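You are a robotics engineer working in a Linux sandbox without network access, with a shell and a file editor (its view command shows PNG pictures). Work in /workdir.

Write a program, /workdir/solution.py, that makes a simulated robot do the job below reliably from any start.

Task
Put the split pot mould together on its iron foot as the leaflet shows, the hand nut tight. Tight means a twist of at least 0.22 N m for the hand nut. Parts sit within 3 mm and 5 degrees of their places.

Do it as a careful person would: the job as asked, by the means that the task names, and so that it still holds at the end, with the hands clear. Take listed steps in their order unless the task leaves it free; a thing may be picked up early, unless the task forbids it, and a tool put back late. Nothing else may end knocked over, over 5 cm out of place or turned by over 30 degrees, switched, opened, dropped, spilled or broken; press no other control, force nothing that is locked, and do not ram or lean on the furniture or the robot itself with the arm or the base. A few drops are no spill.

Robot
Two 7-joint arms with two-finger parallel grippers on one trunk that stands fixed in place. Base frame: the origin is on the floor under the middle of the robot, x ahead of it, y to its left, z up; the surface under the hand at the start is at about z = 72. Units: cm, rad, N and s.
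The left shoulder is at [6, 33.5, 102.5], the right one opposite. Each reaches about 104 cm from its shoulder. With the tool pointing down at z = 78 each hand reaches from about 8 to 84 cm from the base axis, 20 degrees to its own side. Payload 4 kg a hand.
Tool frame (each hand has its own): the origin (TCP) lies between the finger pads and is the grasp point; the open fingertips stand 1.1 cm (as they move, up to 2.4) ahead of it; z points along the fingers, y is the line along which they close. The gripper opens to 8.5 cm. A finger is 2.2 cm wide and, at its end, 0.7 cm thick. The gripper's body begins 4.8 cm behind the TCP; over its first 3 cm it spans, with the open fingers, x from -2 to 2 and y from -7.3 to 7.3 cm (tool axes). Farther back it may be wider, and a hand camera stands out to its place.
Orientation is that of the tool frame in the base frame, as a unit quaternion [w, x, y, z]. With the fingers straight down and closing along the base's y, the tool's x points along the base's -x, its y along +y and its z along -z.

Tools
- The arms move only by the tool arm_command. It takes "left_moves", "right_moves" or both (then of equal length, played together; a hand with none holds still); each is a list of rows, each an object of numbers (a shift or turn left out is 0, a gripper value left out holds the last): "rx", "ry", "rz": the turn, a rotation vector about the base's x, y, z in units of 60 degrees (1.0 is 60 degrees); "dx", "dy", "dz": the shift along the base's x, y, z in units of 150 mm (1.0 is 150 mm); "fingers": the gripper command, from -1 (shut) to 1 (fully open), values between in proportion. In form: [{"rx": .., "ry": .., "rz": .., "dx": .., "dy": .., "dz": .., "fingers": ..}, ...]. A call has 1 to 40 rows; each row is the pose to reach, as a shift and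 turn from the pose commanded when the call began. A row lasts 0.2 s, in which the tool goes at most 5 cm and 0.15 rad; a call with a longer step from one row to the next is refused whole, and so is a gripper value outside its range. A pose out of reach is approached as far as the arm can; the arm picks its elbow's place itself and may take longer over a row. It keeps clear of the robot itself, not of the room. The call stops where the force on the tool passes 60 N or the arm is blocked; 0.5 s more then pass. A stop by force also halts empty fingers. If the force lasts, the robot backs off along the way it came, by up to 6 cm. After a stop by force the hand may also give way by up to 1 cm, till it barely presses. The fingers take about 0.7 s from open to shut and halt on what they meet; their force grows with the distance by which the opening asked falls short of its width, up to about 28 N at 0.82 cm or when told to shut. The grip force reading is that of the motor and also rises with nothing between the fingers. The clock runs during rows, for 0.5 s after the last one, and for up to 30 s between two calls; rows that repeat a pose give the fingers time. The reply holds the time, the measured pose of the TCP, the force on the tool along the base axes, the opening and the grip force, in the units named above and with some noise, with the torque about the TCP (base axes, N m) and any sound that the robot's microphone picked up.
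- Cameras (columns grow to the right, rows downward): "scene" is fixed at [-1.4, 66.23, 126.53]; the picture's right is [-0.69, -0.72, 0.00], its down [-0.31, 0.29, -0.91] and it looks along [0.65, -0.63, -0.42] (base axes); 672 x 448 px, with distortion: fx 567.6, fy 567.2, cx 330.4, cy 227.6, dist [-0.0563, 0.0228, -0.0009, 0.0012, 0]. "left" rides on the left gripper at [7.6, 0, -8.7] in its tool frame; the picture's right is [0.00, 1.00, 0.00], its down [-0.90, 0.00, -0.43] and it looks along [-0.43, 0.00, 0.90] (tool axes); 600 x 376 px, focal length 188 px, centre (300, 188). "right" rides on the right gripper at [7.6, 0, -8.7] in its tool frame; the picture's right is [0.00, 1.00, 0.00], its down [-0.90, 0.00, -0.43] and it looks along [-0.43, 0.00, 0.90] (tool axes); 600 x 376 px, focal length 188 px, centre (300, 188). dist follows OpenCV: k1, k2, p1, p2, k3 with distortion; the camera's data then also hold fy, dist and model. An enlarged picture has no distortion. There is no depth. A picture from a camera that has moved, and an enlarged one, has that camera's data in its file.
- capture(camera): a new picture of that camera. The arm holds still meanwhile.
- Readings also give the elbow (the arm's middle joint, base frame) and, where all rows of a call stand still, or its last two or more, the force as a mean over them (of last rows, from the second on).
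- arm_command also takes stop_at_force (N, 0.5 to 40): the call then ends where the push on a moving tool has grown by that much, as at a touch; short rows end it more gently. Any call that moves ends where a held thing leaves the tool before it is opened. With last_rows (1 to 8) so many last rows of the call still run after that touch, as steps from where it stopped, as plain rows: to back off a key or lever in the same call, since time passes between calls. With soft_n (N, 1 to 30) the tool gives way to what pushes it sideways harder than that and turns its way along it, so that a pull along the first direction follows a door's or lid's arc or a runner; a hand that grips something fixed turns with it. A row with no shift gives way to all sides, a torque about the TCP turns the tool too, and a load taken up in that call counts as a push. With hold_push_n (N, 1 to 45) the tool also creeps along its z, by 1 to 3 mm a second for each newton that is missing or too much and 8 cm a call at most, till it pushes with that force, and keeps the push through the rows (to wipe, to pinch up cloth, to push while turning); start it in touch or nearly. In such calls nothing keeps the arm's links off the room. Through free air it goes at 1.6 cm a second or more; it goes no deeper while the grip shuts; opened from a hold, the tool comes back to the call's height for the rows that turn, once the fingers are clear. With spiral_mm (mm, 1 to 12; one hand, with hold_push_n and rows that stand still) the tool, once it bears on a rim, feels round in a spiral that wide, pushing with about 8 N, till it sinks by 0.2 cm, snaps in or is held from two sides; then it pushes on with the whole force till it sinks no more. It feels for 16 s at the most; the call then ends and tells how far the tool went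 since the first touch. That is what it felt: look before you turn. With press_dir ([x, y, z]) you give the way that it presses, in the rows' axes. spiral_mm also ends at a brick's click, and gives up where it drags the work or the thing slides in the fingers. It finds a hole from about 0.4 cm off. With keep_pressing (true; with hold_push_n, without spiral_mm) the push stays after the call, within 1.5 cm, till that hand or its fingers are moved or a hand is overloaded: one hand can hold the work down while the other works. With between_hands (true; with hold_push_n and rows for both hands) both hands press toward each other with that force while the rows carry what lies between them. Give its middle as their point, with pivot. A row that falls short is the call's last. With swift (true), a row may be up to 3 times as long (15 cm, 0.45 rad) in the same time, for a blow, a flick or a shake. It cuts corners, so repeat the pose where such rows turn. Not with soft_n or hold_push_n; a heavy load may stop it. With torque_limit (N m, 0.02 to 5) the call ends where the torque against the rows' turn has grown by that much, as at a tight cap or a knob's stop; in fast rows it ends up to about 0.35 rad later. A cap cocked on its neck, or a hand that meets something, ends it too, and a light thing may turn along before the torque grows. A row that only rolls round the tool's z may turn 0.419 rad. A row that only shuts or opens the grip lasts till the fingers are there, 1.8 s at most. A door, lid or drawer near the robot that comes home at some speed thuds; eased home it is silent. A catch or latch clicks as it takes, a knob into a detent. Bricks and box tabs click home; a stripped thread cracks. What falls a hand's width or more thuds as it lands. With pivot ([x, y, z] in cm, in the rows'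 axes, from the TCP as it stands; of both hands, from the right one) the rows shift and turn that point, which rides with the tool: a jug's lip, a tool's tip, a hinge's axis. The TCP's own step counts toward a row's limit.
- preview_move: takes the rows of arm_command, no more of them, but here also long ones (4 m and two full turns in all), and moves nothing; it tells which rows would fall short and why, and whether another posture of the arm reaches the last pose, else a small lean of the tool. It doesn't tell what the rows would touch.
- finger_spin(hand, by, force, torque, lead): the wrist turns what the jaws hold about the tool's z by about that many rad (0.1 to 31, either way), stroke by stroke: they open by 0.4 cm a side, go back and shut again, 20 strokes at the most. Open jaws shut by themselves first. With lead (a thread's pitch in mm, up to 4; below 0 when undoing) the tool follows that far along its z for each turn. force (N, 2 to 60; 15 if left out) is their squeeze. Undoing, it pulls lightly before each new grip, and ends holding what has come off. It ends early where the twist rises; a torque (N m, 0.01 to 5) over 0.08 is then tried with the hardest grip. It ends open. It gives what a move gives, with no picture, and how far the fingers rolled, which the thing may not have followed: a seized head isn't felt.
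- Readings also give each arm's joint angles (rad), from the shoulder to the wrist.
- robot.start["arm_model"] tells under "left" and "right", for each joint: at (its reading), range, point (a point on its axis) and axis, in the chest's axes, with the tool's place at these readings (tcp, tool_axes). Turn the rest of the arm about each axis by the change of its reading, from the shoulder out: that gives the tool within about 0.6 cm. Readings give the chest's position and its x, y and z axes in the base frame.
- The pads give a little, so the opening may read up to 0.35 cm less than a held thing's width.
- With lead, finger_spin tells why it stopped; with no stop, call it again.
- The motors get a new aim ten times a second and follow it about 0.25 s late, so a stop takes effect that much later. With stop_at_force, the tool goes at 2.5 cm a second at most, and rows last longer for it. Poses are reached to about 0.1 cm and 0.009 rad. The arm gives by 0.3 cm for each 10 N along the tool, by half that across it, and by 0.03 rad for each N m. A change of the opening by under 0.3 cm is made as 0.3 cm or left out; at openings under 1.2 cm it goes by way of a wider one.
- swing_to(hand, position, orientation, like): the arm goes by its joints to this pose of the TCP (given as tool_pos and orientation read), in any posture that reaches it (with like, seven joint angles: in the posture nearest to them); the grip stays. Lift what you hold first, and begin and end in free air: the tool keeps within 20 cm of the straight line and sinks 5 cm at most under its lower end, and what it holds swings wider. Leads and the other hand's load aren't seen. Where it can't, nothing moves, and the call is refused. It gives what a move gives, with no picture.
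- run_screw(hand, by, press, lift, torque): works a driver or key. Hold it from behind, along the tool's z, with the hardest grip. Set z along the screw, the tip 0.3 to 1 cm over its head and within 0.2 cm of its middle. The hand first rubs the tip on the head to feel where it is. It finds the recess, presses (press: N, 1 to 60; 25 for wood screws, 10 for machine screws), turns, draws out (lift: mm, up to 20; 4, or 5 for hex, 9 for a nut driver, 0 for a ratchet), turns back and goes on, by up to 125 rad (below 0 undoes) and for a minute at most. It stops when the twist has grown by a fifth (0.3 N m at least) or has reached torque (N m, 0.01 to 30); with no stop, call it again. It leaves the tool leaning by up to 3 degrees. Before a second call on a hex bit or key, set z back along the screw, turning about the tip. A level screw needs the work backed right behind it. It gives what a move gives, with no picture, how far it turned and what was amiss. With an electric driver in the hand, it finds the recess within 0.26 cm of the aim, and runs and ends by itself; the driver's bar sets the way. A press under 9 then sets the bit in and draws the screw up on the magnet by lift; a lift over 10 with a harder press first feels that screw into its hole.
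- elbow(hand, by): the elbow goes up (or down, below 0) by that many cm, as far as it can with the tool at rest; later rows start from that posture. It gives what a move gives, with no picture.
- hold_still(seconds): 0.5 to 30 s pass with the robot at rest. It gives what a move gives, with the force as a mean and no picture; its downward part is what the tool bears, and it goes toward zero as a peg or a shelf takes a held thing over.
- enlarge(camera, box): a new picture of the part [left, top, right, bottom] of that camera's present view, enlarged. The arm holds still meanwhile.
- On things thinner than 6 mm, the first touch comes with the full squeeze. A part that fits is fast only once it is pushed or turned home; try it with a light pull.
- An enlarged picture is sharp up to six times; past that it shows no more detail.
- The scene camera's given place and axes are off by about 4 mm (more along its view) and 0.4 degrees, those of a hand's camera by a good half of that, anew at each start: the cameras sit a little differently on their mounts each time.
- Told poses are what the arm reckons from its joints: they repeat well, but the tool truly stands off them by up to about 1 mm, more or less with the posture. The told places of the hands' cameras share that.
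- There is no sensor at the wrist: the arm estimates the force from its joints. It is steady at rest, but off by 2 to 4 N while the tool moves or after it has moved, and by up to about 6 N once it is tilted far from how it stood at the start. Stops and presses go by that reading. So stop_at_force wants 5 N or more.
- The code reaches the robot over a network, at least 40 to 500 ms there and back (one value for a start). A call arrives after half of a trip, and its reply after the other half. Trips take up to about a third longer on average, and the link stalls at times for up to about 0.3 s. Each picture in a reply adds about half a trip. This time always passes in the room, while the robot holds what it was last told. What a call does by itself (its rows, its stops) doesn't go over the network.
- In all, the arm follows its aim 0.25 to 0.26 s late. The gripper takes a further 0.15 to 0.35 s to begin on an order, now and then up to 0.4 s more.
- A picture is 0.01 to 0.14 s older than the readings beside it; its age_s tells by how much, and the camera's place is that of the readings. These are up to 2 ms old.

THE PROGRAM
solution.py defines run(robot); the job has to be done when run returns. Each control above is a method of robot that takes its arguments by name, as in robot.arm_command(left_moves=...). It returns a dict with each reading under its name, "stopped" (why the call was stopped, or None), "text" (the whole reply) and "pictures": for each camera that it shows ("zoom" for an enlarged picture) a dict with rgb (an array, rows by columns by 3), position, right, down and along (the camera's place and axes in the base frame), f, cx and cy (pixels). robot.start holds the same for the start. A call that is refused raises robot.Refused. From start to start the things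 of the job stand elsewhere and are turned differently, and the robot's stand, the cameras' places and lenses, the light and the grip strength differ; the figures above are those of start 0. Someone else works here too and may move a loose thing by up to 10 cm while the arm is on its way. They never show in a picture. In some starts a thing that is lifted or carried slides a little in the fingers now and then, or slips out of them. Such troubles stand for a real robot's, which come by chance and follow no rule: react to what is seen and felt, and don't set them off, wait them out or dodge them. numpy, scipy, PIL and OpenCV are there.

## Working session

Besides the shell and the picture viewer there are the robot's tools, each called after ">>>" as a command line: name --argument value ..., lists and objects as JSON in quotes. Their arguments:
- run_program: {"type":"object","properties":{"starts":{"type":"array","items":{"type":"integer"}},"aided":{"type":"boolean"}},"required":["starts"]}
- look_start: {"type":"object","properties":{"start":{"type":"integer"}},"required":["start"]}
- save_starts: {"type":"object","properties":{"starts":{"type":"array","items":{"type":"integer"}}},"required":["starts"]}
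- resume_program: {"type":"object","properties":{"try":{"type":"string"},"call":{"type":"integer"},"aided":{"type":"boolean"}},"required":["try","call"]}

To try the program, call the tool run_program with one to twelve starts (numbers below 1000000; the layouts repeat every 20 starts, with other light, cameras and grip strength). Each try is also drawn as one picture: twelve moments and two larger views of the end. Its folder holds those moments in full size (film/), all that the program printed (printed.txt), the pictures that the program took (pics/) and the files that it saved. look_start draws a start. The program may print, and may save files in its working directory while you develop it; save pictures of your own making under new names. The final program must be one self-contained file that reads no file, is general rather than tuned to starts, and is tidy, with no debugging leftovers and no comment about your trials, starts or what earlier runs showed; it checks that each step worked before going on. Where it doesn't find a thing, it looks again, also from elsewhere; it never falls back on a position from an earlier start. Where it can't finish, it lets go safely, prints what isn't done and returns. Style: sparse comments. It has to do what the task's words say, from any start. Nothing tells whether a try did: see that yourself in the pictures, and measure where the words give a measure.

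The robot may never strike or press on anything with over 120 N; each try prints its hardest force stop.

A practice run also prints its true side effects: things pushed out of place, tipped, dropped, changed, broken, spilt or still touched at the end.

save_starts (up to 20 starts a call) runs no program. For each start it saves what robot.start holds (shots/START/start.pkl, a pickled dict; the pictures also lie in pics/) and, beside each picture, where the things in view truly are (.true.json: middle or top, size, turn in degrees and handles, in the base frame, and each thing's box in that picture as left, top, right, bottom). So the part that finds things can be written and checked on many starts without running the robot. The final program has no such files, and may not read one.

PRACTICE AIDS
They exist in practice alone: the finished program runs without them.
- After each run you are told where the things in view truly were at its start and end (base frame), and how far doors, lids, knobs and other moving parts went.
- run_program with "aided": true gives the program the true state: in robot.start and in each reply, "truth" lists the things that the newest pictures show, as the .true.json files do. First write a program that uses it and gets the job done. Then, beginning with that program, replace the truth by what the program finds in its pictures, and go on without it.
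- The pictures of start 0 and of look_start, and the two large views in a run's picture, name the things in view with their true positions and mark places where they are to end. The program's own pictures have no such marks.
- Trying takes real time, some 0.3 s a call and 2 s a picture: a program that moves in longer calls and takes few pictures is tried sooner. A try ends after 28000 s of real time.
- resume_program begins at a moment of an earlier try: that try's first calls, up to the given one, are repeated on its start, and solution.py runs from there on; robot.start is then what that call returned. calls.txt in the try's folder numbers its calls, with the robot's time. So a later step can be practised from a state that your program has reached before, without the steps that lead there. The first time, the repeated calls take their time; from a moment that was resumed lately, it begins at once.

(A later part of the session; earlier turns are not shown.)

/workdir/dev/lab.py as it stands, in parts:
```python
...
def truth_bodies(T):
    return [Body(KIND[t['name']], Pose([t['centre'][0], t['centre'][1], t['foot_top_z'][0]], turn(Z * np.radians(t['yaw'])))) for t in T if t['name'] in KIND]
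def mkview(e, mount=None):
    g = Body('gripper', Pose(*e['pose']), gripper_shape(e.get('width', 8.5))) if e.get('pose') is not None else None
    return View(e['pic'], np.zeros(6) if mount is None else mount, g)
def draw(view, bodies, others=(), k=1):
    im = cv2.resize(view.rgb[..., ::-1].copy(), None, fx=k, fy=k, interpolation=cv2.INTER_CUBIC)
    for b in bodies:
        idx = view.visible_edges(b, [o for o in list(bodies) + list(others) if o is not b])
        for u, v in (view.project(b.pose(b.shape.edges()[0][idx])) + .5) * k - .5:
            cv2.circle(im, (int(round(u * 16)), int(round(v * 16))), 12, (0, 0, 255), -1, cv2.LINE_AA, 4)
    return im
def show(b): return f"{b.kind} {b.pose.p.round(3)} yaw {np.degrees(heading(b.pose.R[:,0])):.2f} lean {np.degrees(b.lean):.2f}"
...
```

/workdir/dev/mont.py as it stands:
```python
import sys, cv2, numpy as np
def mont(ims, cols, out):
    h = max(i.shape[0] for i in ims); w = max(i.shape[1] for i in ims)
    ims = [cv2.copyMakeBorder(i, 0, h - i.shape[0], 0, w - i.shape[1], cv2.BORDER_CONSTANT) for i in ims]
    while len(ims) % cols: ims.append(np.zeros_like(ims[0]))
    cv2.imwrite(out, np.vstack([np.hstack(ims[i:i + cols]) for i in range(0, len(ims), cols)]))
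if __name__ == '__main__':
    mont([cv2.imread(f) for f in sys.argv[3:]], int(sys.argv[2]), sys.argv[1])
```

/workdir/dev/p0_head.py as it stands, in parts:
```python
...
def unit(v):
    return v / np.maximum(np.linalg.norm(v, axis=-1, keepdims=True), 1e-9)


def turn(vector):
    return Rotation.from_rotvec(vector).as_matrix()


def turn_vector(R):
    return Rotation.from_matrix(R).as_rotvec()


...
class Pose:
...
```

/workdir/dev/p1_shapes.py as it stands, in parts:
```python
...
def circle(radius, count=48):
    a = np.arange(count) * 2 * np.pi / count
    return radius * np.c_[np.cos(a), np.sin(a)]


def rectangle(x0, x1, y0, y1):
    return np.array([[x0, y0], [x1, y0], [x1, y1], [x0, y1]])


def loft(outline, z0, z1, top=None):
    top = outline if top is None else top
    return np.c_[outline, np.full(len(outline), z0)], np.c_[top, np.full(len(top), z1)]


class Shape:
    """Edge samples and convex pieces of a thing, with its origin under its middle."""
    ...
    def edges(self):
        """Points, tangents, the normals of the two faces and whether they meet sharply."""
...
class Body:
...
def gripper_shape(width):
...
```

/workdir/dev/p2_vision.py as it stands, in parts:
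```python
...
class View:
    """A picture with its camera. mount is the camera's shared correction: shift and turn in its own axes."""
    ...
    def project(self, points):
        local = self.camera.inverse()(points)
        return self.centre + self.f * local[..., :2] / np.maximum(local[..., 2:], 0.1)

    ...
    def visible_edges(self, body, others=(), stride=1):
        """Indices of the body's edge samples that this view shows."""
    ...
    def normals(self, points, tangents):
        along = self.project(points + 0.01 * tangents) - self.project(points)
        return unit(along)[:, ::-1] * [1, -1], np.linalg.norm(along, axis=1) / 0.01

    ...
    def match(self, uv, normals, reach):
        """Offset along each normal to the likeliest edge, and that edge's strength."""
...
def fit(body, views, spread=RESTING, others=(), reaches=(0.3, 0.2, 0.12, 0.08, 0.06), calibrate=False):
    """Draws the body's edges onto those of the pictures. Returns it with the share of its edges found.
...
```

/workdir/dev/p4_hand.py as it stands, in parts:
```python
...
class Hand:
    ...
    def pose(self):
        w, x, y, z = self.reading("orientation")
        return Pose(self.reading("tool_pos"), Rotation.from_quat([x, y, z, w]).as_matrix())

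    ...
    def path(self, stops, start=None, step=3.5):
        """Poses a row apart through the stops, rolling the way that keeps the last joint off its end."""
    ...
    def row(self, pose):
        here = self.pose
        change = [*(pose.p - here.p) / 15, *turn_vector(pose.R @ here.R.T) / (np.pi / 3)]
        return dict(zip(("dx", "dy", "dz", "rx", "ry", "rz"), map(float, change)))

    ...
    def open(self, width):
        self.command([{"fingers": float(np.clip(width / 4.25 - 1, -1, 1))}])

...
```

```bash
cd /workdir; cat >> dev/lab.py <<'EOF'
def load_run(d):
    d = glob.glob(f'/workdir/runs/{d}*')[0] if not os.path.exists(d) else d
    L = pickle.load(open(d + '/log.pkl', 'rb')); L['dir'] = d
    return L
def log_view(L, i, mount=None):
    e = L['views'][i]; R = e['told'][1]
    pic = dict(rgb=cv2.imdecode(e['jpg'], 1), f=e['f'], cx=e['centre'][0] + .5, cy=e['centre'][1] + .5, position=e['told'][0], right=R[:, 0], down=R[:, 1], along=R[:, 2])
    v = View(pic, e['mount'].copy() if mount is None else mount, Body('gripper', Pose(*e['tool']), gripper_shape(min(e['width'], 8.5))))
    v.tool = Pose(*e['tool']); v.truth = e['truth']
    return v
def unpack(b): return Body(b[0], Pose(b[1], b[2]), None if b[3] is None else Shape(b[3]))
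def draw_fits(L, numbers, out='/tmp/m.png', cols=2):
    ims = []
    for n in numbers:
        fs = [f for f in L['fits'] if n in f['views']]
        v = log_view(L, n)
        im = draw(v, [unpack(fs[-1]['body'])], [unpack(o) for o in fs[-1]['others']]) if fs else v.rgb[..., ::-1].copy()
        cv2.putText(im, f"v{n} " + (f"{fs[-1]['support']:.2f}" if fs else ''), (4, 16), 0, 0.55, (255, 0, 255), 2); ims.append(im)
    mont(ims, cols, out)
EOF
cat > /tmp/t8.py <<'EOF'
exec(open('/workdir/dev/lab.py').read())
L=load_run('009_start9'); aim=None
def P(r,h):
    w,x,y,z=r[h+'_orientation']; return Pose(r[h+'_tool_pos'],Rotation.from_quat([x,y,z,w]).as_matrix())
E=[]
for i,(n,kw,r) in enumerate(L['calls']):
    if n!='arm_command' or 'right_moves' not in kw: continue
    m=P(r,'right'); row=kw['right_moves'][-1]
    if aim is None or r['stopped']:
        if r['stopped']: print(r['stopped'])
        aim=m; last=m; continue
    d=np.array([row.get(k,0) for k in('dx','dy','dz')])*15; w=np.array([row.get(k,0) for k in('rx','ry','rz')])*np.pi/3
    aim=Pose(aim.p+d,turn(w)@aim.R)
    print(i+1,len(kw['right_moves']),'persist',(m.p-aim.p).round(2),(turn_vector(m.R@aim.R.T)*1000).round(0),'reset',(m.p-last.p-d).round(2),(turn_vector(m.R@(turn(w)@last.R).T)*1000).round(0))
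    last=m
EOF
python /tmp/t8.py | sed -n '1,45p'
```

```text
8 16 persist [-0.02 -0.03  0.01] [ 2.  3. -4.] reset [-0.02 -0.03  0.01] [ 2.  3. -4.]
10 12 persist [-0.04 -0.02  0.01] [ 0. -3. -4.] reset [-0.02  0.01  0.  ] [-2. -6.  0.]
13 10 persist [-0.02 -0.03  0.04] [ 3. -4.  1.] reset [ 0.02 -0.01  0.03] [ 4. -1.  5.]
15 11 persist [ 0.03 -0.    0.06] [ 6. -0.  4.] reset [0.05 0.03 0.02] [3. 3. 3.]
17 14 persist [0.05 0.02 0.06] [ 2. -2.  1.] reset [0.02 0.02 0.  ] [-0.  3. -3.]
19 14 persist [0.06 0.04 0.05] [-3. -3. -5.] reset [ 0.01  0.02 -0.01] [-2. -0. -6.]
21 14 persist [ 0.04 -0.03  0.01] [-4.  3. -1.] reset [-0.02 -0.06 -0.04] [1. 2. 4.]
23 14 persist [ 0.02 -0.06  0.04] [-2. -4. -5.] reset [-0.02 -0.03  0.03] [ 2. -1. -4.]
25 12 persist [ 0.04 -0.05  0.04] [-3. -5.  4.] reset [0.03 0.01 0.  ] [ 0. -2.  9.]
27 1 persist [ 0.04 -0.05  0.04] [-3. -5. -6.] reset [0. 0. 0.] [  0.  -0. -10.]
28 3 persist [-0.04 -0.03 -0.  ] [-6.  1.  1.] reset [-0.08  0.02 -0.04] [-2.  6.  7.]
29 9 persist [-0.    0.    0.05] [-5. -3. -1.] reset [0.04 0.04 0.05] [ 0. -4. -1.]
30 3 persist [-0.06  0.01  0.01] [-5. -7. -2.] reset [-0.05  0.01 -0.04] [ 0. -4. -1.]
31 3 persist [ 0.04 -0.05  0.07] [-2.  2. -4.] reset [ 0.1  -0.06  0.06] [ 3.  8. -1.]
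32 3 persist [-0.02 -0.03  0.03] [-1. -2. -5.] reset [-0.05  0.02 -0.04] [ 0. -4. -1.]
33 3 persist [ 0.    0.02 -0.02] [-4.  1. -1.] reset [ 0.02  0.06 -0.05] [-2.  4.  5.]
34 1 persist [ 0.01 -0.02  0.  ] [-6.  1. -1.] reset [ 0.01 -0.04  0.02] [-2. -0.  0.]
35 3 persist [ 0.   -0.06  0.06] [-6.  1. -1.] reset [-0.01 -0.04  0.06] [0. 0. 0.]
36 10 persist [-0.03 -0.07  0.02] [-6.  1. -1.] reset [-0.03 -0.01 -0.04] [0. 0. 0.]
38 14 persist [-0.   -0.05  0.04] [-1.  4. -3.] reset [0.02 0.02 0.02] [ 0. -1. -3.]
40 4 persist [ 0.02 -0.06  0.05] [-2.  5.  2.] reset [ 0.02 -0.01  0.01] [-1.  1.  5.]
42 9 persist [-0.   -0.04  0.04] [-2.  8. -3.] reset [-0.02  0.02 -0.01] [ 0.  3. -4.]
43 3 persist [ 0.01 -0.03  0.02] [4. 1. 2.] reset [ 0.01  0.02 -0.01] [ 6. -7.  5.]
44 3 persist [ 0.08 -0.06  0.04] [-3.  4. -1.] reset [ 0.06 -0.03  0.02] [-7.  2. -3.]
45 3 persist [-0.   -0.04  0.05] [-8.  5. -5.] reset [-0.08  0.02  0.01] [-5.  1. -3.]
46 3 persist [ 0.    0.01 -0.  ] [-2.  1. -0.] reset [ 0.    0.06 -0.05] [ 6. -4.  5.]
47 9 persist [ 0.03 -0.01  0.03] [-1.  7. -5.] reset [ 0.02 -0.02  0.03] [ 2.  7. -4.]
stopped in row 21 (right hand): the force on the tool changed by as much as was asked; the commanded pose now lies on the row's line, as far along as the tool got
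49 1 persist [ 0.03 -0.05 -0.01] [-0. -0.  9.] reset [ 0.03 -0.05 -0.01] [-0. -0.  9.]
50 6 persist [ 0.03 -0.07  0.06] [-1. -2.  6.] reset [ 0.   -0.02  0.07] [-1. -2. -3.]
52 12 persist [ 0.03 -0.04 -0.03] [ 1. -2.  9.] reset [-0.    0.03 -0.09] [-0. -0.  2.]
54 1 persist [ 0.02 -0.04 -0.04] [ 1. -2.  7.] reset [-0.01  0.   -0.01] [ 0.  0. -2.]
55 3 persist [ 0.04 -0.05  0.04] [-1.  0.  4.] reset [ 0.02 -0.01  0.08] [-2.  2. -2.]
56 9 persist [ 0.03 -0.02  0.01] [-1.  4.  2.] reset [-0.01  0.02 -0.03] [ 0.  4. -2.]
57 3 persist [ 0.02 -0.01  0.  ] [ 3. -2.  2.] reset [-0.01  0.01 -0.  ] [ 4. -6. -0.]
58 3 persist [ 0.02  0.01 -0.01] [3. 0. 9.] reset [-0.    0.02 -0.01] [0. 2. 8.]
59 3 persist [ 0.03 -0.01 -0.01] [3. 2. 7.] reset [ 0.01 -0.02 -0.  ] [ 0.  2. -2.]
60 1 persist [ 0.04 -0.01 -0.  ] [1. 2. 7.] reset [0.01 0.   0.01] [-2.  0.  0.]
61 3 persist [ 0.03 -0.01 -0.01] [3. 2. 7.] reset [-0.01  0.   -0.01] [ 2. -0. -0.]
62 10 persist [-0.01 -0.02 -0.02] [3. 2. 7.] reset [-0.04 -0.01 -0.  ] [0. 0. 0.]
64 12 persist [ 0.02 -0.01 -0.06] [4. 1. 4.] reset [ 0.04  0.01 -0.04] [ 4. -2. -3.]
67 3 persist [-0.02 -0.02 -0.03] [-1. -0.  3.] reset [-0.05 -0.01  0.04] [-5. -1. -1.]
69 8 persist [ 0.   -0.04 -0.04] [-0.  0.  1.] reset [ 0.02 -0.02 -0.01] [ 1.  0. -2.]
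70 3 persist [ 0.04 -0.06 -0.06] [ 0.  0. -1.] reset [ 0.04 -0.03 -0.02] [ 1.  0. -2.]
71 3 persist [ 0.03  0.02 -0.08] [1. 0. 6.] reset [-0.01  0.08 -0.01] [1. 0. 7.]
```

```bash
cd /workdir; cat > /tmp/t9.py <<'EOF'
exec(open('/workdir/dev/lab.py').read())
L=load_run('009_start9')
def foot(d,p,s=11.6,r=6,q=0.6,sr=0.39):
    return Shape([loft(circle(r,160),0,d),loft(rectangle(-q,q,-q,q),d,p),loft(circle(sr,20),p,s-0.08),loft(circle(sr,20),s-0.08,s,circle(sr-.07,20))])
def resid(b,vs):
    P,T=b.shape.edges()[:2]; rows=[]
    for v in vs:
        i=v.visible_edges(b); pts=b.pose(P[i]); uv=v.project(pts); n,st=v.normals(pts,T[i]@b.pose.R.T)
        off,stg=v.match(uv,n,4)
        dz=((v.project(pts+Z*.01)-uv)*n).sum(1)/.01
        rad=unit(P[i]*[1,1,0])@b.pose.R.T; dr=((v.project(pts+rad*.01)-uv)*n).sum(1)/.01
        rows.append(np.c_[P[i][:,2],np.hypot(*P[i][:,:2].T),abs(T[i][:,2]),off,stg,dz,dr])
    R=np.vstack(rows)
    for z in np.unique(R[R[:,2]<.1,0].round(2)):
        m=(abs(R[:,0]-z)<.01)&(R[:,2]<.1)&(R[:,4]>.5)&(R[:,1]>(3 if z<2 else 0))
        if m.sum()<10: continue
        A=R[m][:,5:7]; x=np.linalg.lstsq(A,R[m,3],rcond=None)[0]
        print('   z',z,'n',m.sum(),'dz,dr',x.round(3),'rms px',np.sqrt(np.mean(R[m,3]**2)).round(2))
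for d,p in ((1.5,8.3),(1.6,8.3),(1.6,8.4)):
    m=np.zeros(6); vs=[log_view(L,i,m) for i in range(4,10)]
    b=Body('foot',Pose([49.3,-11.8,72],turn(Z*np.radians(38))),foot(d,p))
    b,s=fit(b,vs,np.array([3,3,1,.002,.002,1]),(),(0.8,0.6,0.4,0.3,0.2,0.12,0.08,0.06,.05),True)
    print(d,p,show(b),round(s,3),m.round(3)); resid(b,vs)
D=pickle.load(open('/workdir/runs/005_start21/log.pkl','rb'))
t=[b for b in truth_bodies(D['truth']) if b.kind=='foot'][0]
for d,p in ((1.5,8.3),(1.6,8.3),(1.6,8.4)):
    m=np.zeros(6); vs=[mkview(e,m) for e in D['cal']]
    b,s=fit(Body('foot',t.pose,foot(d,p)),vs,np.array([3,3,1,.002,.002,1]),(),(0.8,0.6,0.4,0.3,0.2,0.12,0.08,0.06,.05),True)
    print(d,p,show(b),round(s,3),m.round(3)); resid(b,vs)
draw_fits(L,[5,11,12,18,20,25])
EOF
python /tmp/t9.py
```

```text
1.5 8.3 foot [ 49.305 -11.791  72.318] yaw 35.57 lean 0.09 0.943 [ 0.101  0.233  0.142 -0.003 -0.     0.001]
   z 0.0 n 54 dz,dr [ 0.64  -0.028] rms px 1.91
   z 1.5 n 1864 dz,dr [ 0.001 -0.   ] rms px 0.17
   z 8.3 n 178 dz,dr [-0.053 -0.02 ] rms px 1.15
   z 11.52 n 120 dz,dr [0.028 0.004] rms px 0.89
   z 11.6 n 120 dz,dr [ 0.108 -0.012] rms px 0.96
1.6 8.3 foot [ 49.304 -11.791  72.222] yaw 35.81 lean 0.09 0.938 [ 0.103  0.244  0.142 -0.002 -0.     0.001]
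   z 0.0 n 54 dz,dr [ 0.565 -0.036] rms px 2.04
   z 1.6 n 1864 dz,dr [ 0.004 -0.001] rms px 0.17
   z 8.3 n 178 dz,dr [ 0.058 -0.021] rms px 1.11
   z 11.52 n 120 dz,dr [ 0.111 -0.   ] rms px 1.22
   z 11.6 n 118 dz,dr [ 0.078 -0.007] rms px 1.14
1.6 8.4 foot [ 49.304 -11.791  72.222] yaw 35.44 lean 0.08 0.933 [ 0.103  0.251  0.145 -0.002 -0.     0.001]
   z 0.0 n 54 dz,dr [ 0.713 -0.031] rms px 2.09
   z 1.6 n 1864 dz,dr [ 0.003 -0.001] rms px 0.17
   z 8.4 n 180 dz,dr [-0.035 -0.02 ] rms px 1.19
   z 11.52 n 120 dz,dr [0.115 0.   ] rms px 1.28
   z 11.6 n 118 dz,dr [ 0.094 -0.007] rms px 1.14
1.5 8.3 foot [44.273 -4.508 71.881] yaw 164.19 lean 0.03 0.96 [-0.164 -0.15   0.126 -0.001 -0.001  0.001]
   z 0.0 n 54 dz,dr [ 0.52  -0.011] rms px 0.7
   z 1.5 n 1920 dz,dr [-0.024  0.005] rms px 0.19
   z 8.3 n 181 dz,dr [-0.015 -0.025] rms px 0.87
   z 11.52 n 120 dz,dr [ 0.014 -0.011] rms px 0.98
   z 11.6 n 120 dz,dr [ 0.116 -0.002] rms px 0.95
1.6 8.3 foot [44.273 -4.508 71.78 ] yaw 164.05 lean 0.04 0.954 [-0.165 -0.151  0.127 -0.001 -0.001  0.001]
   z 0.0 n 54 dz,dr [ 0.669 -0.011] rms px 0.82
   z 1.6 n 1920 dz,dr [-0.02   0.005] rms px 0.18
   z 8.3 n 181 dz,dr [ 0.086 -0.025] rms px 0.85
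   z 11.52 n 120 dz,dr [ 0.108 -0.009] rms px 0.96
   z 11.6 n 120 dz,dr [0.108 0.002] rms px 1.06
1.6 8.4 foot [44.273 -4.508 71.783] yaw 164.03 lean 0.04 0.952 [-0.162 -0.147  0.125 -0.001 -0.001  0.001]
   z 0.0 n 54 dz,dr [ 0.672 -0.01 ] rms px 0.82
   z 1.6 n 1920 dz,dr [-0.02   0.004] rms px 0.19
   z 8.4 n 181 dz,dr [-0.007 -0.025] rms px 0.88
   z 11.52 n 120 dz,dr [ 0.101 -0.009] rms px 0.96
   z 11.6 n 120 dz,dr [0.112 0.002] rms px 1.06
```

View /tmp/m.png

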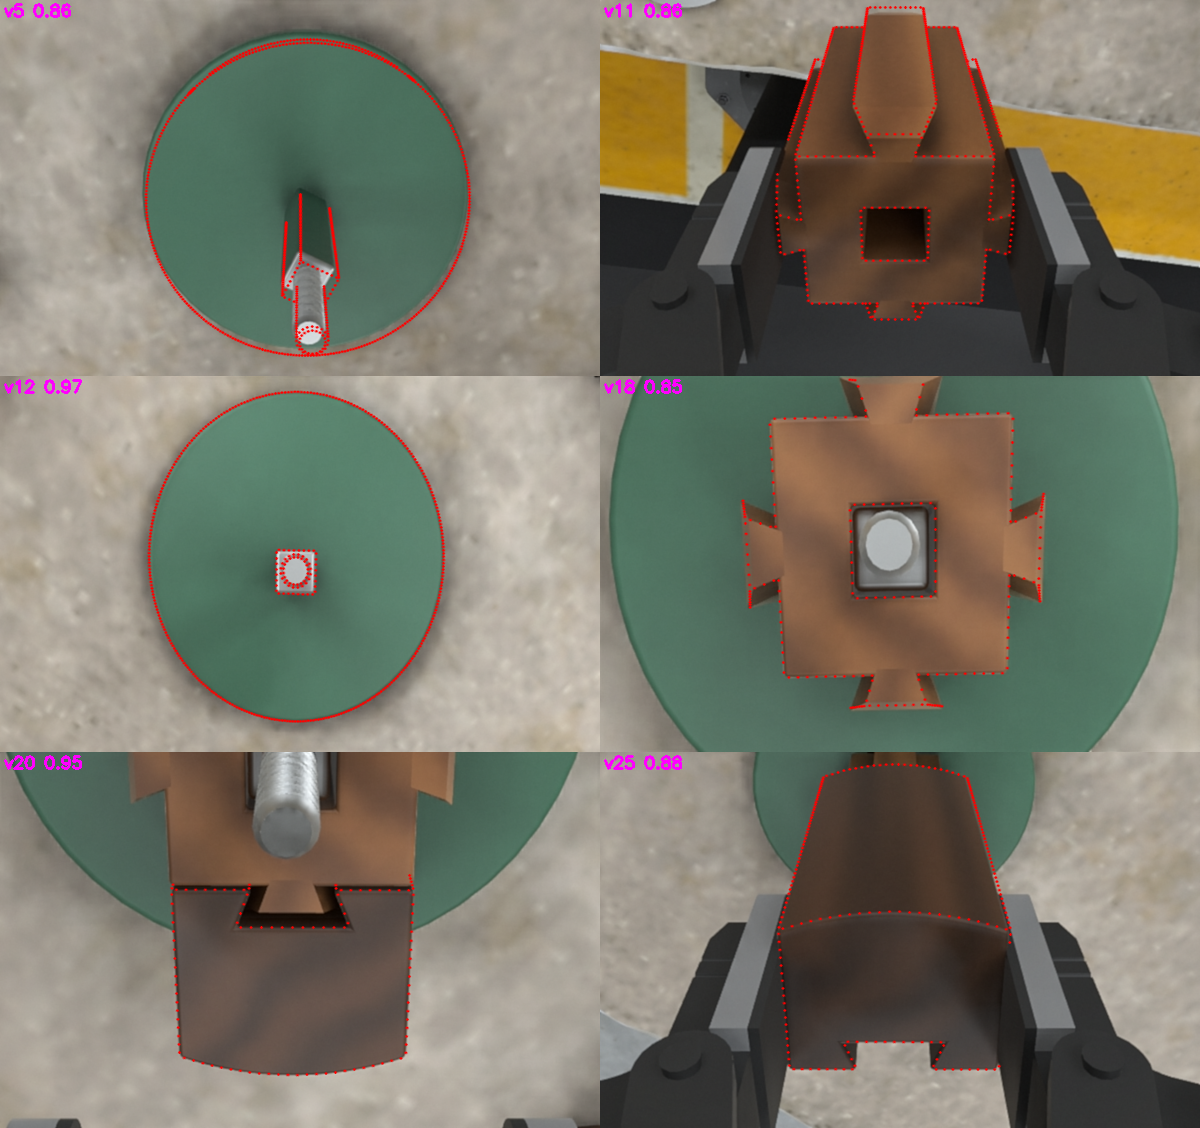

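```bash
cd /workdir; cat dev/p0_head.py > solution.py; cat >> solution.py <<'EOF'
np.set_printoptions(suppress=True, linewidth=220, precision=2)
def run(robot):
    out = open('dev.txt', 'w')
    def go(tag, d, n=1, rot=(0,0,0), **kw):
        rows = [dict(zip(('dx','dy','dz','rx','ry','rz'), map(float, [*np.array(d) * (i + 1) / n / 15, *np.array(rot) * (i + 1) / n / (np.pi / 3)]))) for i in range(n)]
        r = robot.arm_command(right_moves=rows, **kw)
        w, x, y, z = r['right_orientation']
        print(tag, np.array(d), np.array(r['right_tool_pos']), r['right_orientation'], 'F', r['right_contact_force'], (r['stopped'] or '')[:(30 if 'spiral_mm' not in kw else 400)], r['time'], {k: v for k, v in r.items() if not k.startswith(('left','right','chest')) and k not in ('pictures','text','truth','time','stopped')} or '', file=out, flush=True)
        return r
    for i in range(10): go('x', (0.025, 0, 0))
    go('back', (-0.25, 0, 0))
    for i in range(6): go('z', (0, 0, 0.2))
    go('back', (0, 0, -1.2))
    for i in range(6): go('rx', (0, 0, 0), rot=(0.003, 0, 0))
    go('back', (0, 0, 0), rot=(-0.018, 0, 0))
    go('down', (0, 0, -3.6), 8, stop_at_force=6)
    u = np.array([np.cos(np.radians(38)), np.sin(np.radians(38)), 0])
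    for off in (0.06, 0.1, 0.14, 0.2, -0.1, -0.14, -0.2):
        r0 = go(f'off {off}', u * off)
        r = go('  try', (0, 0, -1.5), 10, stop_at_force=6)
        if r['stopped'] and abs(off) == 0.2:
            r = go('  spiral', (0, 0, 0), 2, spiral_mm=4, hold_push_n=8)
        go('  up', (0, 0, r0['right_tool_pos'][2] - r['right_tool_pos'][2]), 4)
        r = go('  null', (0, 0, 0))
        go('  back', np.array([49.29, -11.8, 88.1]) - r['right_tool_pos'])
EOF
```

```text
(no output)
```

>>> resume_program --try "009_start9" --call 40

```text
start 9: the program ran to its end; ended at 168 s after 62 calls; force stops 0; side effects: pm core is still touched; picture: runs/010_start9/film.png
truly, at the start (base frame, cm): iron mould foot middle [49.3, -11.8, 77.8], turned -142.0 degrees; dovetailed core middle [35.6, -6.8, 75.5], turned 9.0 degrees; wide mould cheek middle [48.2, 6.7, 75.5], turned -103.0 degrees; wide mould cheek middle [54.2, 17.6, 75.5], turned 148.0 degrees; narrow mould cheek middle [37.6, -28.5, 75.5], turned 177.0 degrees; narrow mould cheek middle [44.5, -26.5, 75.5], turned -46.0 degrees; clamp plate middle [36.1, 3.9, 72.8], turned -100.0 degrees; hand nut middle [34.2, 17.8, 72.8], turned -161.0 degrees; trigger of the sprayer middle [61.2, -50.1, 89.1], turned to -0.0 degrees (shut 0.0, open 20.0); spray head of the water sprayer middle [60.8, -52.3, 83.1], turned -100.0 degrees; small bristle brush middle [62.0, -40.0, 73.7], turned 105.0 degrees; water sprayer middle [60.5, -54.0, 79.8], turned -100.0 degrees; blank plywood tag middle [43.0, 24.0, 72.1], turned -90.0 degrees; sanding block middle [67.0, -24.0, 73.5], turned 80.0 degrees; leaflet middle [74.3, 6.2, 85.3], turned -94.0 degrees
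truly, at the end (base frame, cm): iron mould foot middle [49.3, -11.8, 77.8], turned -142.0 degrees; dovetailed core middle [49.3, -11.8, 84.2], turned -52.0 degrees; wide mould cheek middle [48.2, 6.7, 75.5], turned -103.0 degrees; wide mould cheek middle [54.2, 17.6, 75.5], turned 148.0 degrees; narrow mould cheek middle [37.6, -28.5, 75.5], turned 177.0 degrees; narrow mould cheek middle [44.5, -26.5, 75.5], turned -46.0 degrees; clamp plate middle [36.1, 3.9, 72.8], turned -100.0 degrees; hand nut middle [34.2, 17.8, 72.8], turned -161.0 degrees; sanding block middle [67.0, -24.0, 73.5], turned 80.0 degrees; rubber stamp middle [39.0, 39.0, 75.9], turned 90.0 degrees; leaflet middle [74.3, 6.2, 85.3], turned -94.0 degrees; ink pad middle [43.0, 52.0, 72.8], turned -90.0 degrees; small bristle brush middle [62.0, -40.0, 73.7], turned 105.0 degrees; blank plywood tag middle [43.0, 24.0, 72.1], turned -90.0 degrees; trigger of the sprayer middle [61.2, -50.1, 89.1], turned to -0.0 degrees (shut 0.0, open 20.0); kitchen scale tare button middle [36.4, 74.5, 73.9], slid to -0.0 (shut 0.0, open 0.2)
truly, parts that move: trigger of the sprayer turns from 0 (shut) to 20 (open) degrees: -0 at the start, -0 to -0 on the way, -0 at the end; kitchen scale tare button slides from 0 (shut) to 2 (open) mm: -0 at the start, -0 to -0 on the way, -0 at the end
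```

```bash
cd /workdir; cat runs/010_start9/dev.txt | cut -c1-330
```

```text
x [0.03 0.   0.  ] [ 49.31 -11.77  91.69] [0.001, 0.898, -0.439, 0.001] F [-0.2, -0.1, 0.5]  88.9 
x [0.03 0.   0.  ] [ 49.31 -11.77  91.69] [0.001, 0.898, -0.439, 0.001] F [-0.2, -0.1, 0.5]  89.8 
x [0.03 0.   0.  ] [ 49.31 -11.77  91.69] [0.001, 0.898, -0.439, 0.001] F [-0.3, -0.1, 0.7]  90.8 
x [0.03 0.   0.  ] [ 49.38 -11.72  91.65] [0.001, 0.898, -0.439, 0.001] F [-0.5, -0.4, 0.7]  91.7 
x [0.03 0.   0.  ] [ 49.38 -11.72  91.65] [0.001, 0.898, -0.439, 0.001] F [-0.5, -0.4, 0.6]  92.6 
x [0.03 0.   0.  ] [ 49.38 -11.72  91.65] [0.001, 0.898, -0.439, 0.001] F [-0.4, -0.4, 0.7]  93.6 
x [0.03 0.   0.  ] [ 49.38 -11.72  91.65] [0.001, 0.898, -0.439, 0.001] F [-0.5, -0.4, 0.6]  94.5 
x [0.03 0.   0.  ] [ 49.38 -11.72  91.65] [0.001, 0.898, -0.439, 0.001] F [-0.4, -0.4, 0.7]  95.5 
x [0.03 0.   0.  ] [ 49.45 -11.77  91.64] [0.002, 0.898, -0.439, 0.001] F [-0.8, -0.8, 0.3]  96.4 
x [0.03 0.   0.  ] [ 49.45 -11.75  91.67] [0.001, 0.898, -0.439, 0.001] F [-0.6, -1.0, 0.3]  97.3 
back [-0.25  0.    0.  ] [ 49.17 -11.74  91.69] [0.001, 0.898, -0.439, 0.001] F [-0.5, -2.2, 0.6]  98.2 
z [0.  0.  0.2] [ 49.22 -11.75  91.89] [0.001, 0.898, -0.439, 0.001] F [-0.5, -1.9, 0.8]  99.2 
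z [0.  0.  0.2] [ 49.22 -11.75  92.08] [0.001, 0.898, -0.439, 0.001] F [0.0, -1.0, 0.8]  100.1 
z [0.  0.  0.2] [ 49.21 -11.76  92.26] [0.001, 0.898, -0.439, 0.001] F [0.6, -1.2, 0.4]  101.0 
z [0.  0.  0.2] [ 49.21 -11.74  92.43] [0.001, 0.898, -0.439, 0.001] F [0.8, -0.8, 0.5]  102.0 
z [0.  0.  0.2] [ 49.19 -11.74  92.66] [0.001, 0.898, -0.439, 0.001] F [1.2, -0.7, 0.1]  102.9 
z [0.  0.  0.2] [ 49.24 -11.76  92.91] [0.001, 0.898, -0.439, 0.001] F [1.0, -0.6, -0.5]  103.8 
back [ 0.   0.  -1.2] [ 49.31 -11.85  91.66] [0.002, 0.898, -0.44, 0.001] F [2.1, -1.2, 0.4]  104.8 
rx [0 0 0] [ 49.28 -11.8   91.67] [0.001, 0.898, -0.439, 0.001] F [2.2, -1.3, 0.6]  105.7 
rx [0 0 0] [ 49.28 -11.8   91.66] [0.001, 0.898, -0.439, 0.001] F [2.3, -1.3, 0.6]  106.8 
rx [0 0 0] [ 49.28 -11.8   91.69] [-0.004, 0.898, -0.439, 0.001] F [2.5, -1.5, 0.2]  107.7 
rx [0 0 0] [ 49.24 -11.79  91.71] [-0.004, 0.898, -0.439, 0.001] F [2.5, -1.4, 0.1]  108.7 
rx [0 0 0] [ 49.24 -11.79  91.71] [-0.004, 0.898, -0.439, 0.001] F [2.5, -1.5, 0.2]  109.6 
rx [0 0 0] [ 49.24 -11.79  91.68] [-0.007, 0.898, -0.439, -0.002] F [1.9, -0.8, 1.4]  110.5 
back [0 0 0] [ 49.24 -11.76  91.71] [0.0, 0.898, -0.439, 0.0] F [1.5, -0.6, 1.3]  111.4 
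down [ 0.   0.  -3.6] [ 49.25 -11.77  88.02] [0.001, 0.898, -0.44, 0.0] F [2.4, 1.1, 2.1]  113.7 
off 0.06 [0.05 0.04 0.  ] [ 49.27 -11.77  88.08] [0.0, 0.898, -0.44, 0.0] F [2.5, 1.1, 2.1]  114.7 
  try [ 0.   0.  -1.5] [ 49.33 -11.75  86.59] [0.0, 0.898, -0.44, 0.0] F [1.3, 0.6, 1.3]  117.4 
  up [0.   0.   1.49] [ 49.32 -11.73  88.1 ] [0.0, 0.898, -0.44, 0.001] F [0.9, 0.2, 0.8]  118.9 
  null [0 0 0] [ 49.31 -11.74  88.08] [0.0, 0.898, -0.44, 0.0] F [0.9, 0.1, 0.6]  119.8 
  back [-0.02 -0.06  0.02] [ 49.32 -11.74  88.08] [0.0, 0.898, -0.44, 0.0] F [1.0, 0.1, 0.6]  120.8 
off 0.1 [0.08 0.06 0.  ] [ 49.32 -11.74  88.08] [0.0, 0.898, -0.44, 0.0] F [0.9, 0.2, 0.6]  121.7 
  try [ 0.   0.  -1.5] [ 49.33 -11.75  86.6 ] [0.001, 0.898, -0.44, 0.0] F [1.5, -0.2, 0.3]  124.4 
  up [0.   0.   1.48] [ 49.32 -11.75  88.09] [0.0, 0.898, -0.44, 0.001] F [0.1, -1.5, 1.0]  126.0 
  null [0 0 0] [ 49.32 -11.75  88.07] [0.0, 0.898, -0.44, 0.001] F [0.3, -1.6, 1.0]  126.9 
  back [-0.03 -0.05  0.03] [ 49.33 -11.75  88.08] [0.0, 0.898, -0.44, 0.0] F [0.2, -1.6, 1.0]  127.8 
off 0.14 [0.11 0.09 0.  ] [ 49.44 -11.67  88.05] [0.0, 0.898, -0.439, 0.001] F [0.1, -1.7, 1.2]  128.7 
  try [ 0.   0.  -1.5] [ 49.36 -11.74  87.38] [0.001, 0.898, -0.44, 0.0] F [0.6, -1.7, 2.9] stopped in row 8 (right hand): 131.0 {'stopped in row 8 (right hand)': "the force on the tool changed by as much as was asked; the commanded pose now lies on the row's line, as far along as the tool got"}
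  up [0.   0.   0.67] [ 49.47 -11.7   88.07] [0.0, 0.898, -0.44, 0.001] F [0.8, 0.2, 1.4]  132.6 
  null [0 0 0] [ 49.47 -11.7   88.05] [0.0, 0.898, -0.44, 0.001] F [0.7, 0.1, 1.1]  133.5 
  back [-0.18 -0.1   0.05] [ 49.27 -11.79  88.15] [0.0, 0.898, -0.44, 0.0] F [1.8, 1.0, -0.3]  134.4 
off 0.2 [0.16 0.12 0.  ] [ 49.42 -11.72  88.12] [0.0, 0.898, -0.44, 0.001] F [1.3, 0.4, -0.5]  135.4 
  try [ 0.   0.  -1.5] [ 49.35 -11.72  87.37] [0.001, 0.898, -0.439, 0.0] F [0.7, -0.9, 0.5] stopped in row 8 (right hand): 137.7 {'stopped in row 8 (right hand)': "the force on the tool changed by as much as was asked; the commanded pose now lies on the row's line, as far along as the tool got"}
  spiral [0 0 0] [ 49.32 -11.73  80.97] [0.0, 0.897, -0.442, 0.003] F [0.9, 0.5, 1.7] stopped in row 2 (right hand): it sank and bears again, or is held from two sides; the commanded pose is now the measured one 143.7 {'the right tool went since the first touch': [-0.08, -0.04, -6.4], 'stopped in row 2 (right hand)': 'it sank an
  up [0.   0.   7.15] [ 49.32 -11.76  88.11] [0.0, 0.897, -0.442, 0.003] F [0.1, -1.1, 0.1]  145.2 
  null [0 0 0] [ 49.3  -11.75  88.04] [0.0, 0.897, -0.442, 0.003] F [0.0, -1.3, 0.2]  146.2 
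  back [-0.01 -0.05  0.06] [ 49.31 -11.75  88.14] [0.0, 0.897, -0.442, 0.003] F [-0.4, -1.3, 0.7]  147.1 
off -0.1 [-0.08 -0.06 -0.  ] [ 49.24 -11.9   88.22] [0.0, 0.897, -0.442, 0.003] F [-0.5, -1.3, 0.8]  148.0 
  try [ 0.   0.  -1.5] [ 49.27 -11.81  86.68] [-0.001, 0.897, -0.442, 0.002] F [-0.8, 0.1, 0.7]  150.8 
  up [0.   0.   1.54] [ 49.23 -11.89  88.22] [0.0, 0.897, -0.442, 0.003] F [-0.5, -1.1, 1.0]  152.3 
  null [0 0 0] [ 49.24 -11.88  88.2 ] [0.0, 0.897, -0.442, 0.003] F [-0.5, -1.2, 1.0]  153.2 
  back [ 0.05  0.08 -0.1 ] [ 49.27 -11.73  88.16] [0.0, 0.897, -0.442, 0.003] F [-0.6, -1.1, 0.3]  154.1 
off -0.14 [-0.11 -0.09 -0.  ] [ 49.25 -11.89  88.11] [0.0, 0.897, -0.442, 0.003] F [-0.4, -1.8, 0.6]  155.1 
  try [ 0.   0.  -1.5] [ 49.25 -11.83  86.61] [-0.003, 0.897, -0.441, 0.005] F [1.4, 1.7, 2.7]  157.8 
  up [0.  0.  1.5] [ 49.2  -11.92  88.07] [0.0, 0.897, -0.441, 0.003] F [0.1, 0.0, 1.6]  159.3 
  null [0 0 0] [ 49.23 -11.9   88.05] [0.0, 0.897, -0.441, 0.003] F [0.2, 0.0, 1.5]  160.3 
  back [0.06 0.1  0.05] [ 49.26 -11.76  88.14] [0.0, 0.897, -0.441, 0.003] F [0.4, -0.1, 1.8]  161.2 
off -0.2 [-0.16 -0.12 -0.  ] [ 49.13 -11.84  88.21] [-0.001, 0.897, -0.442, 0.003] F [0.8, 0.3, 2.3]  162.2 
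  try [ 0.   0.  -1.5] [ 49.21 -11.78  86.71] [-0.003, 0.897, -0.442, 0.005] F [2.0, 1.4, 2.6]  164.9 
  up [0.  0.  1.5] [ 49.05 -11.89  88.18] [0.0, 0.897, -0.441, 0.003] F [2.1, 1.5, -0.2]  166.4 
  null [0 0 0] [ 49.07 -11.91  88.18] [0.0, 0.897, -0.442, 0.003] F [1.7, 1.1, -0.2]  167.4 
  back [ 0.22  0.11 -0.08] [ 49.31 -11.78  88.03] [0.0, 0.897, -0.442, 0.003] F [1.7, 0.3, 0.1]  168.3 
```

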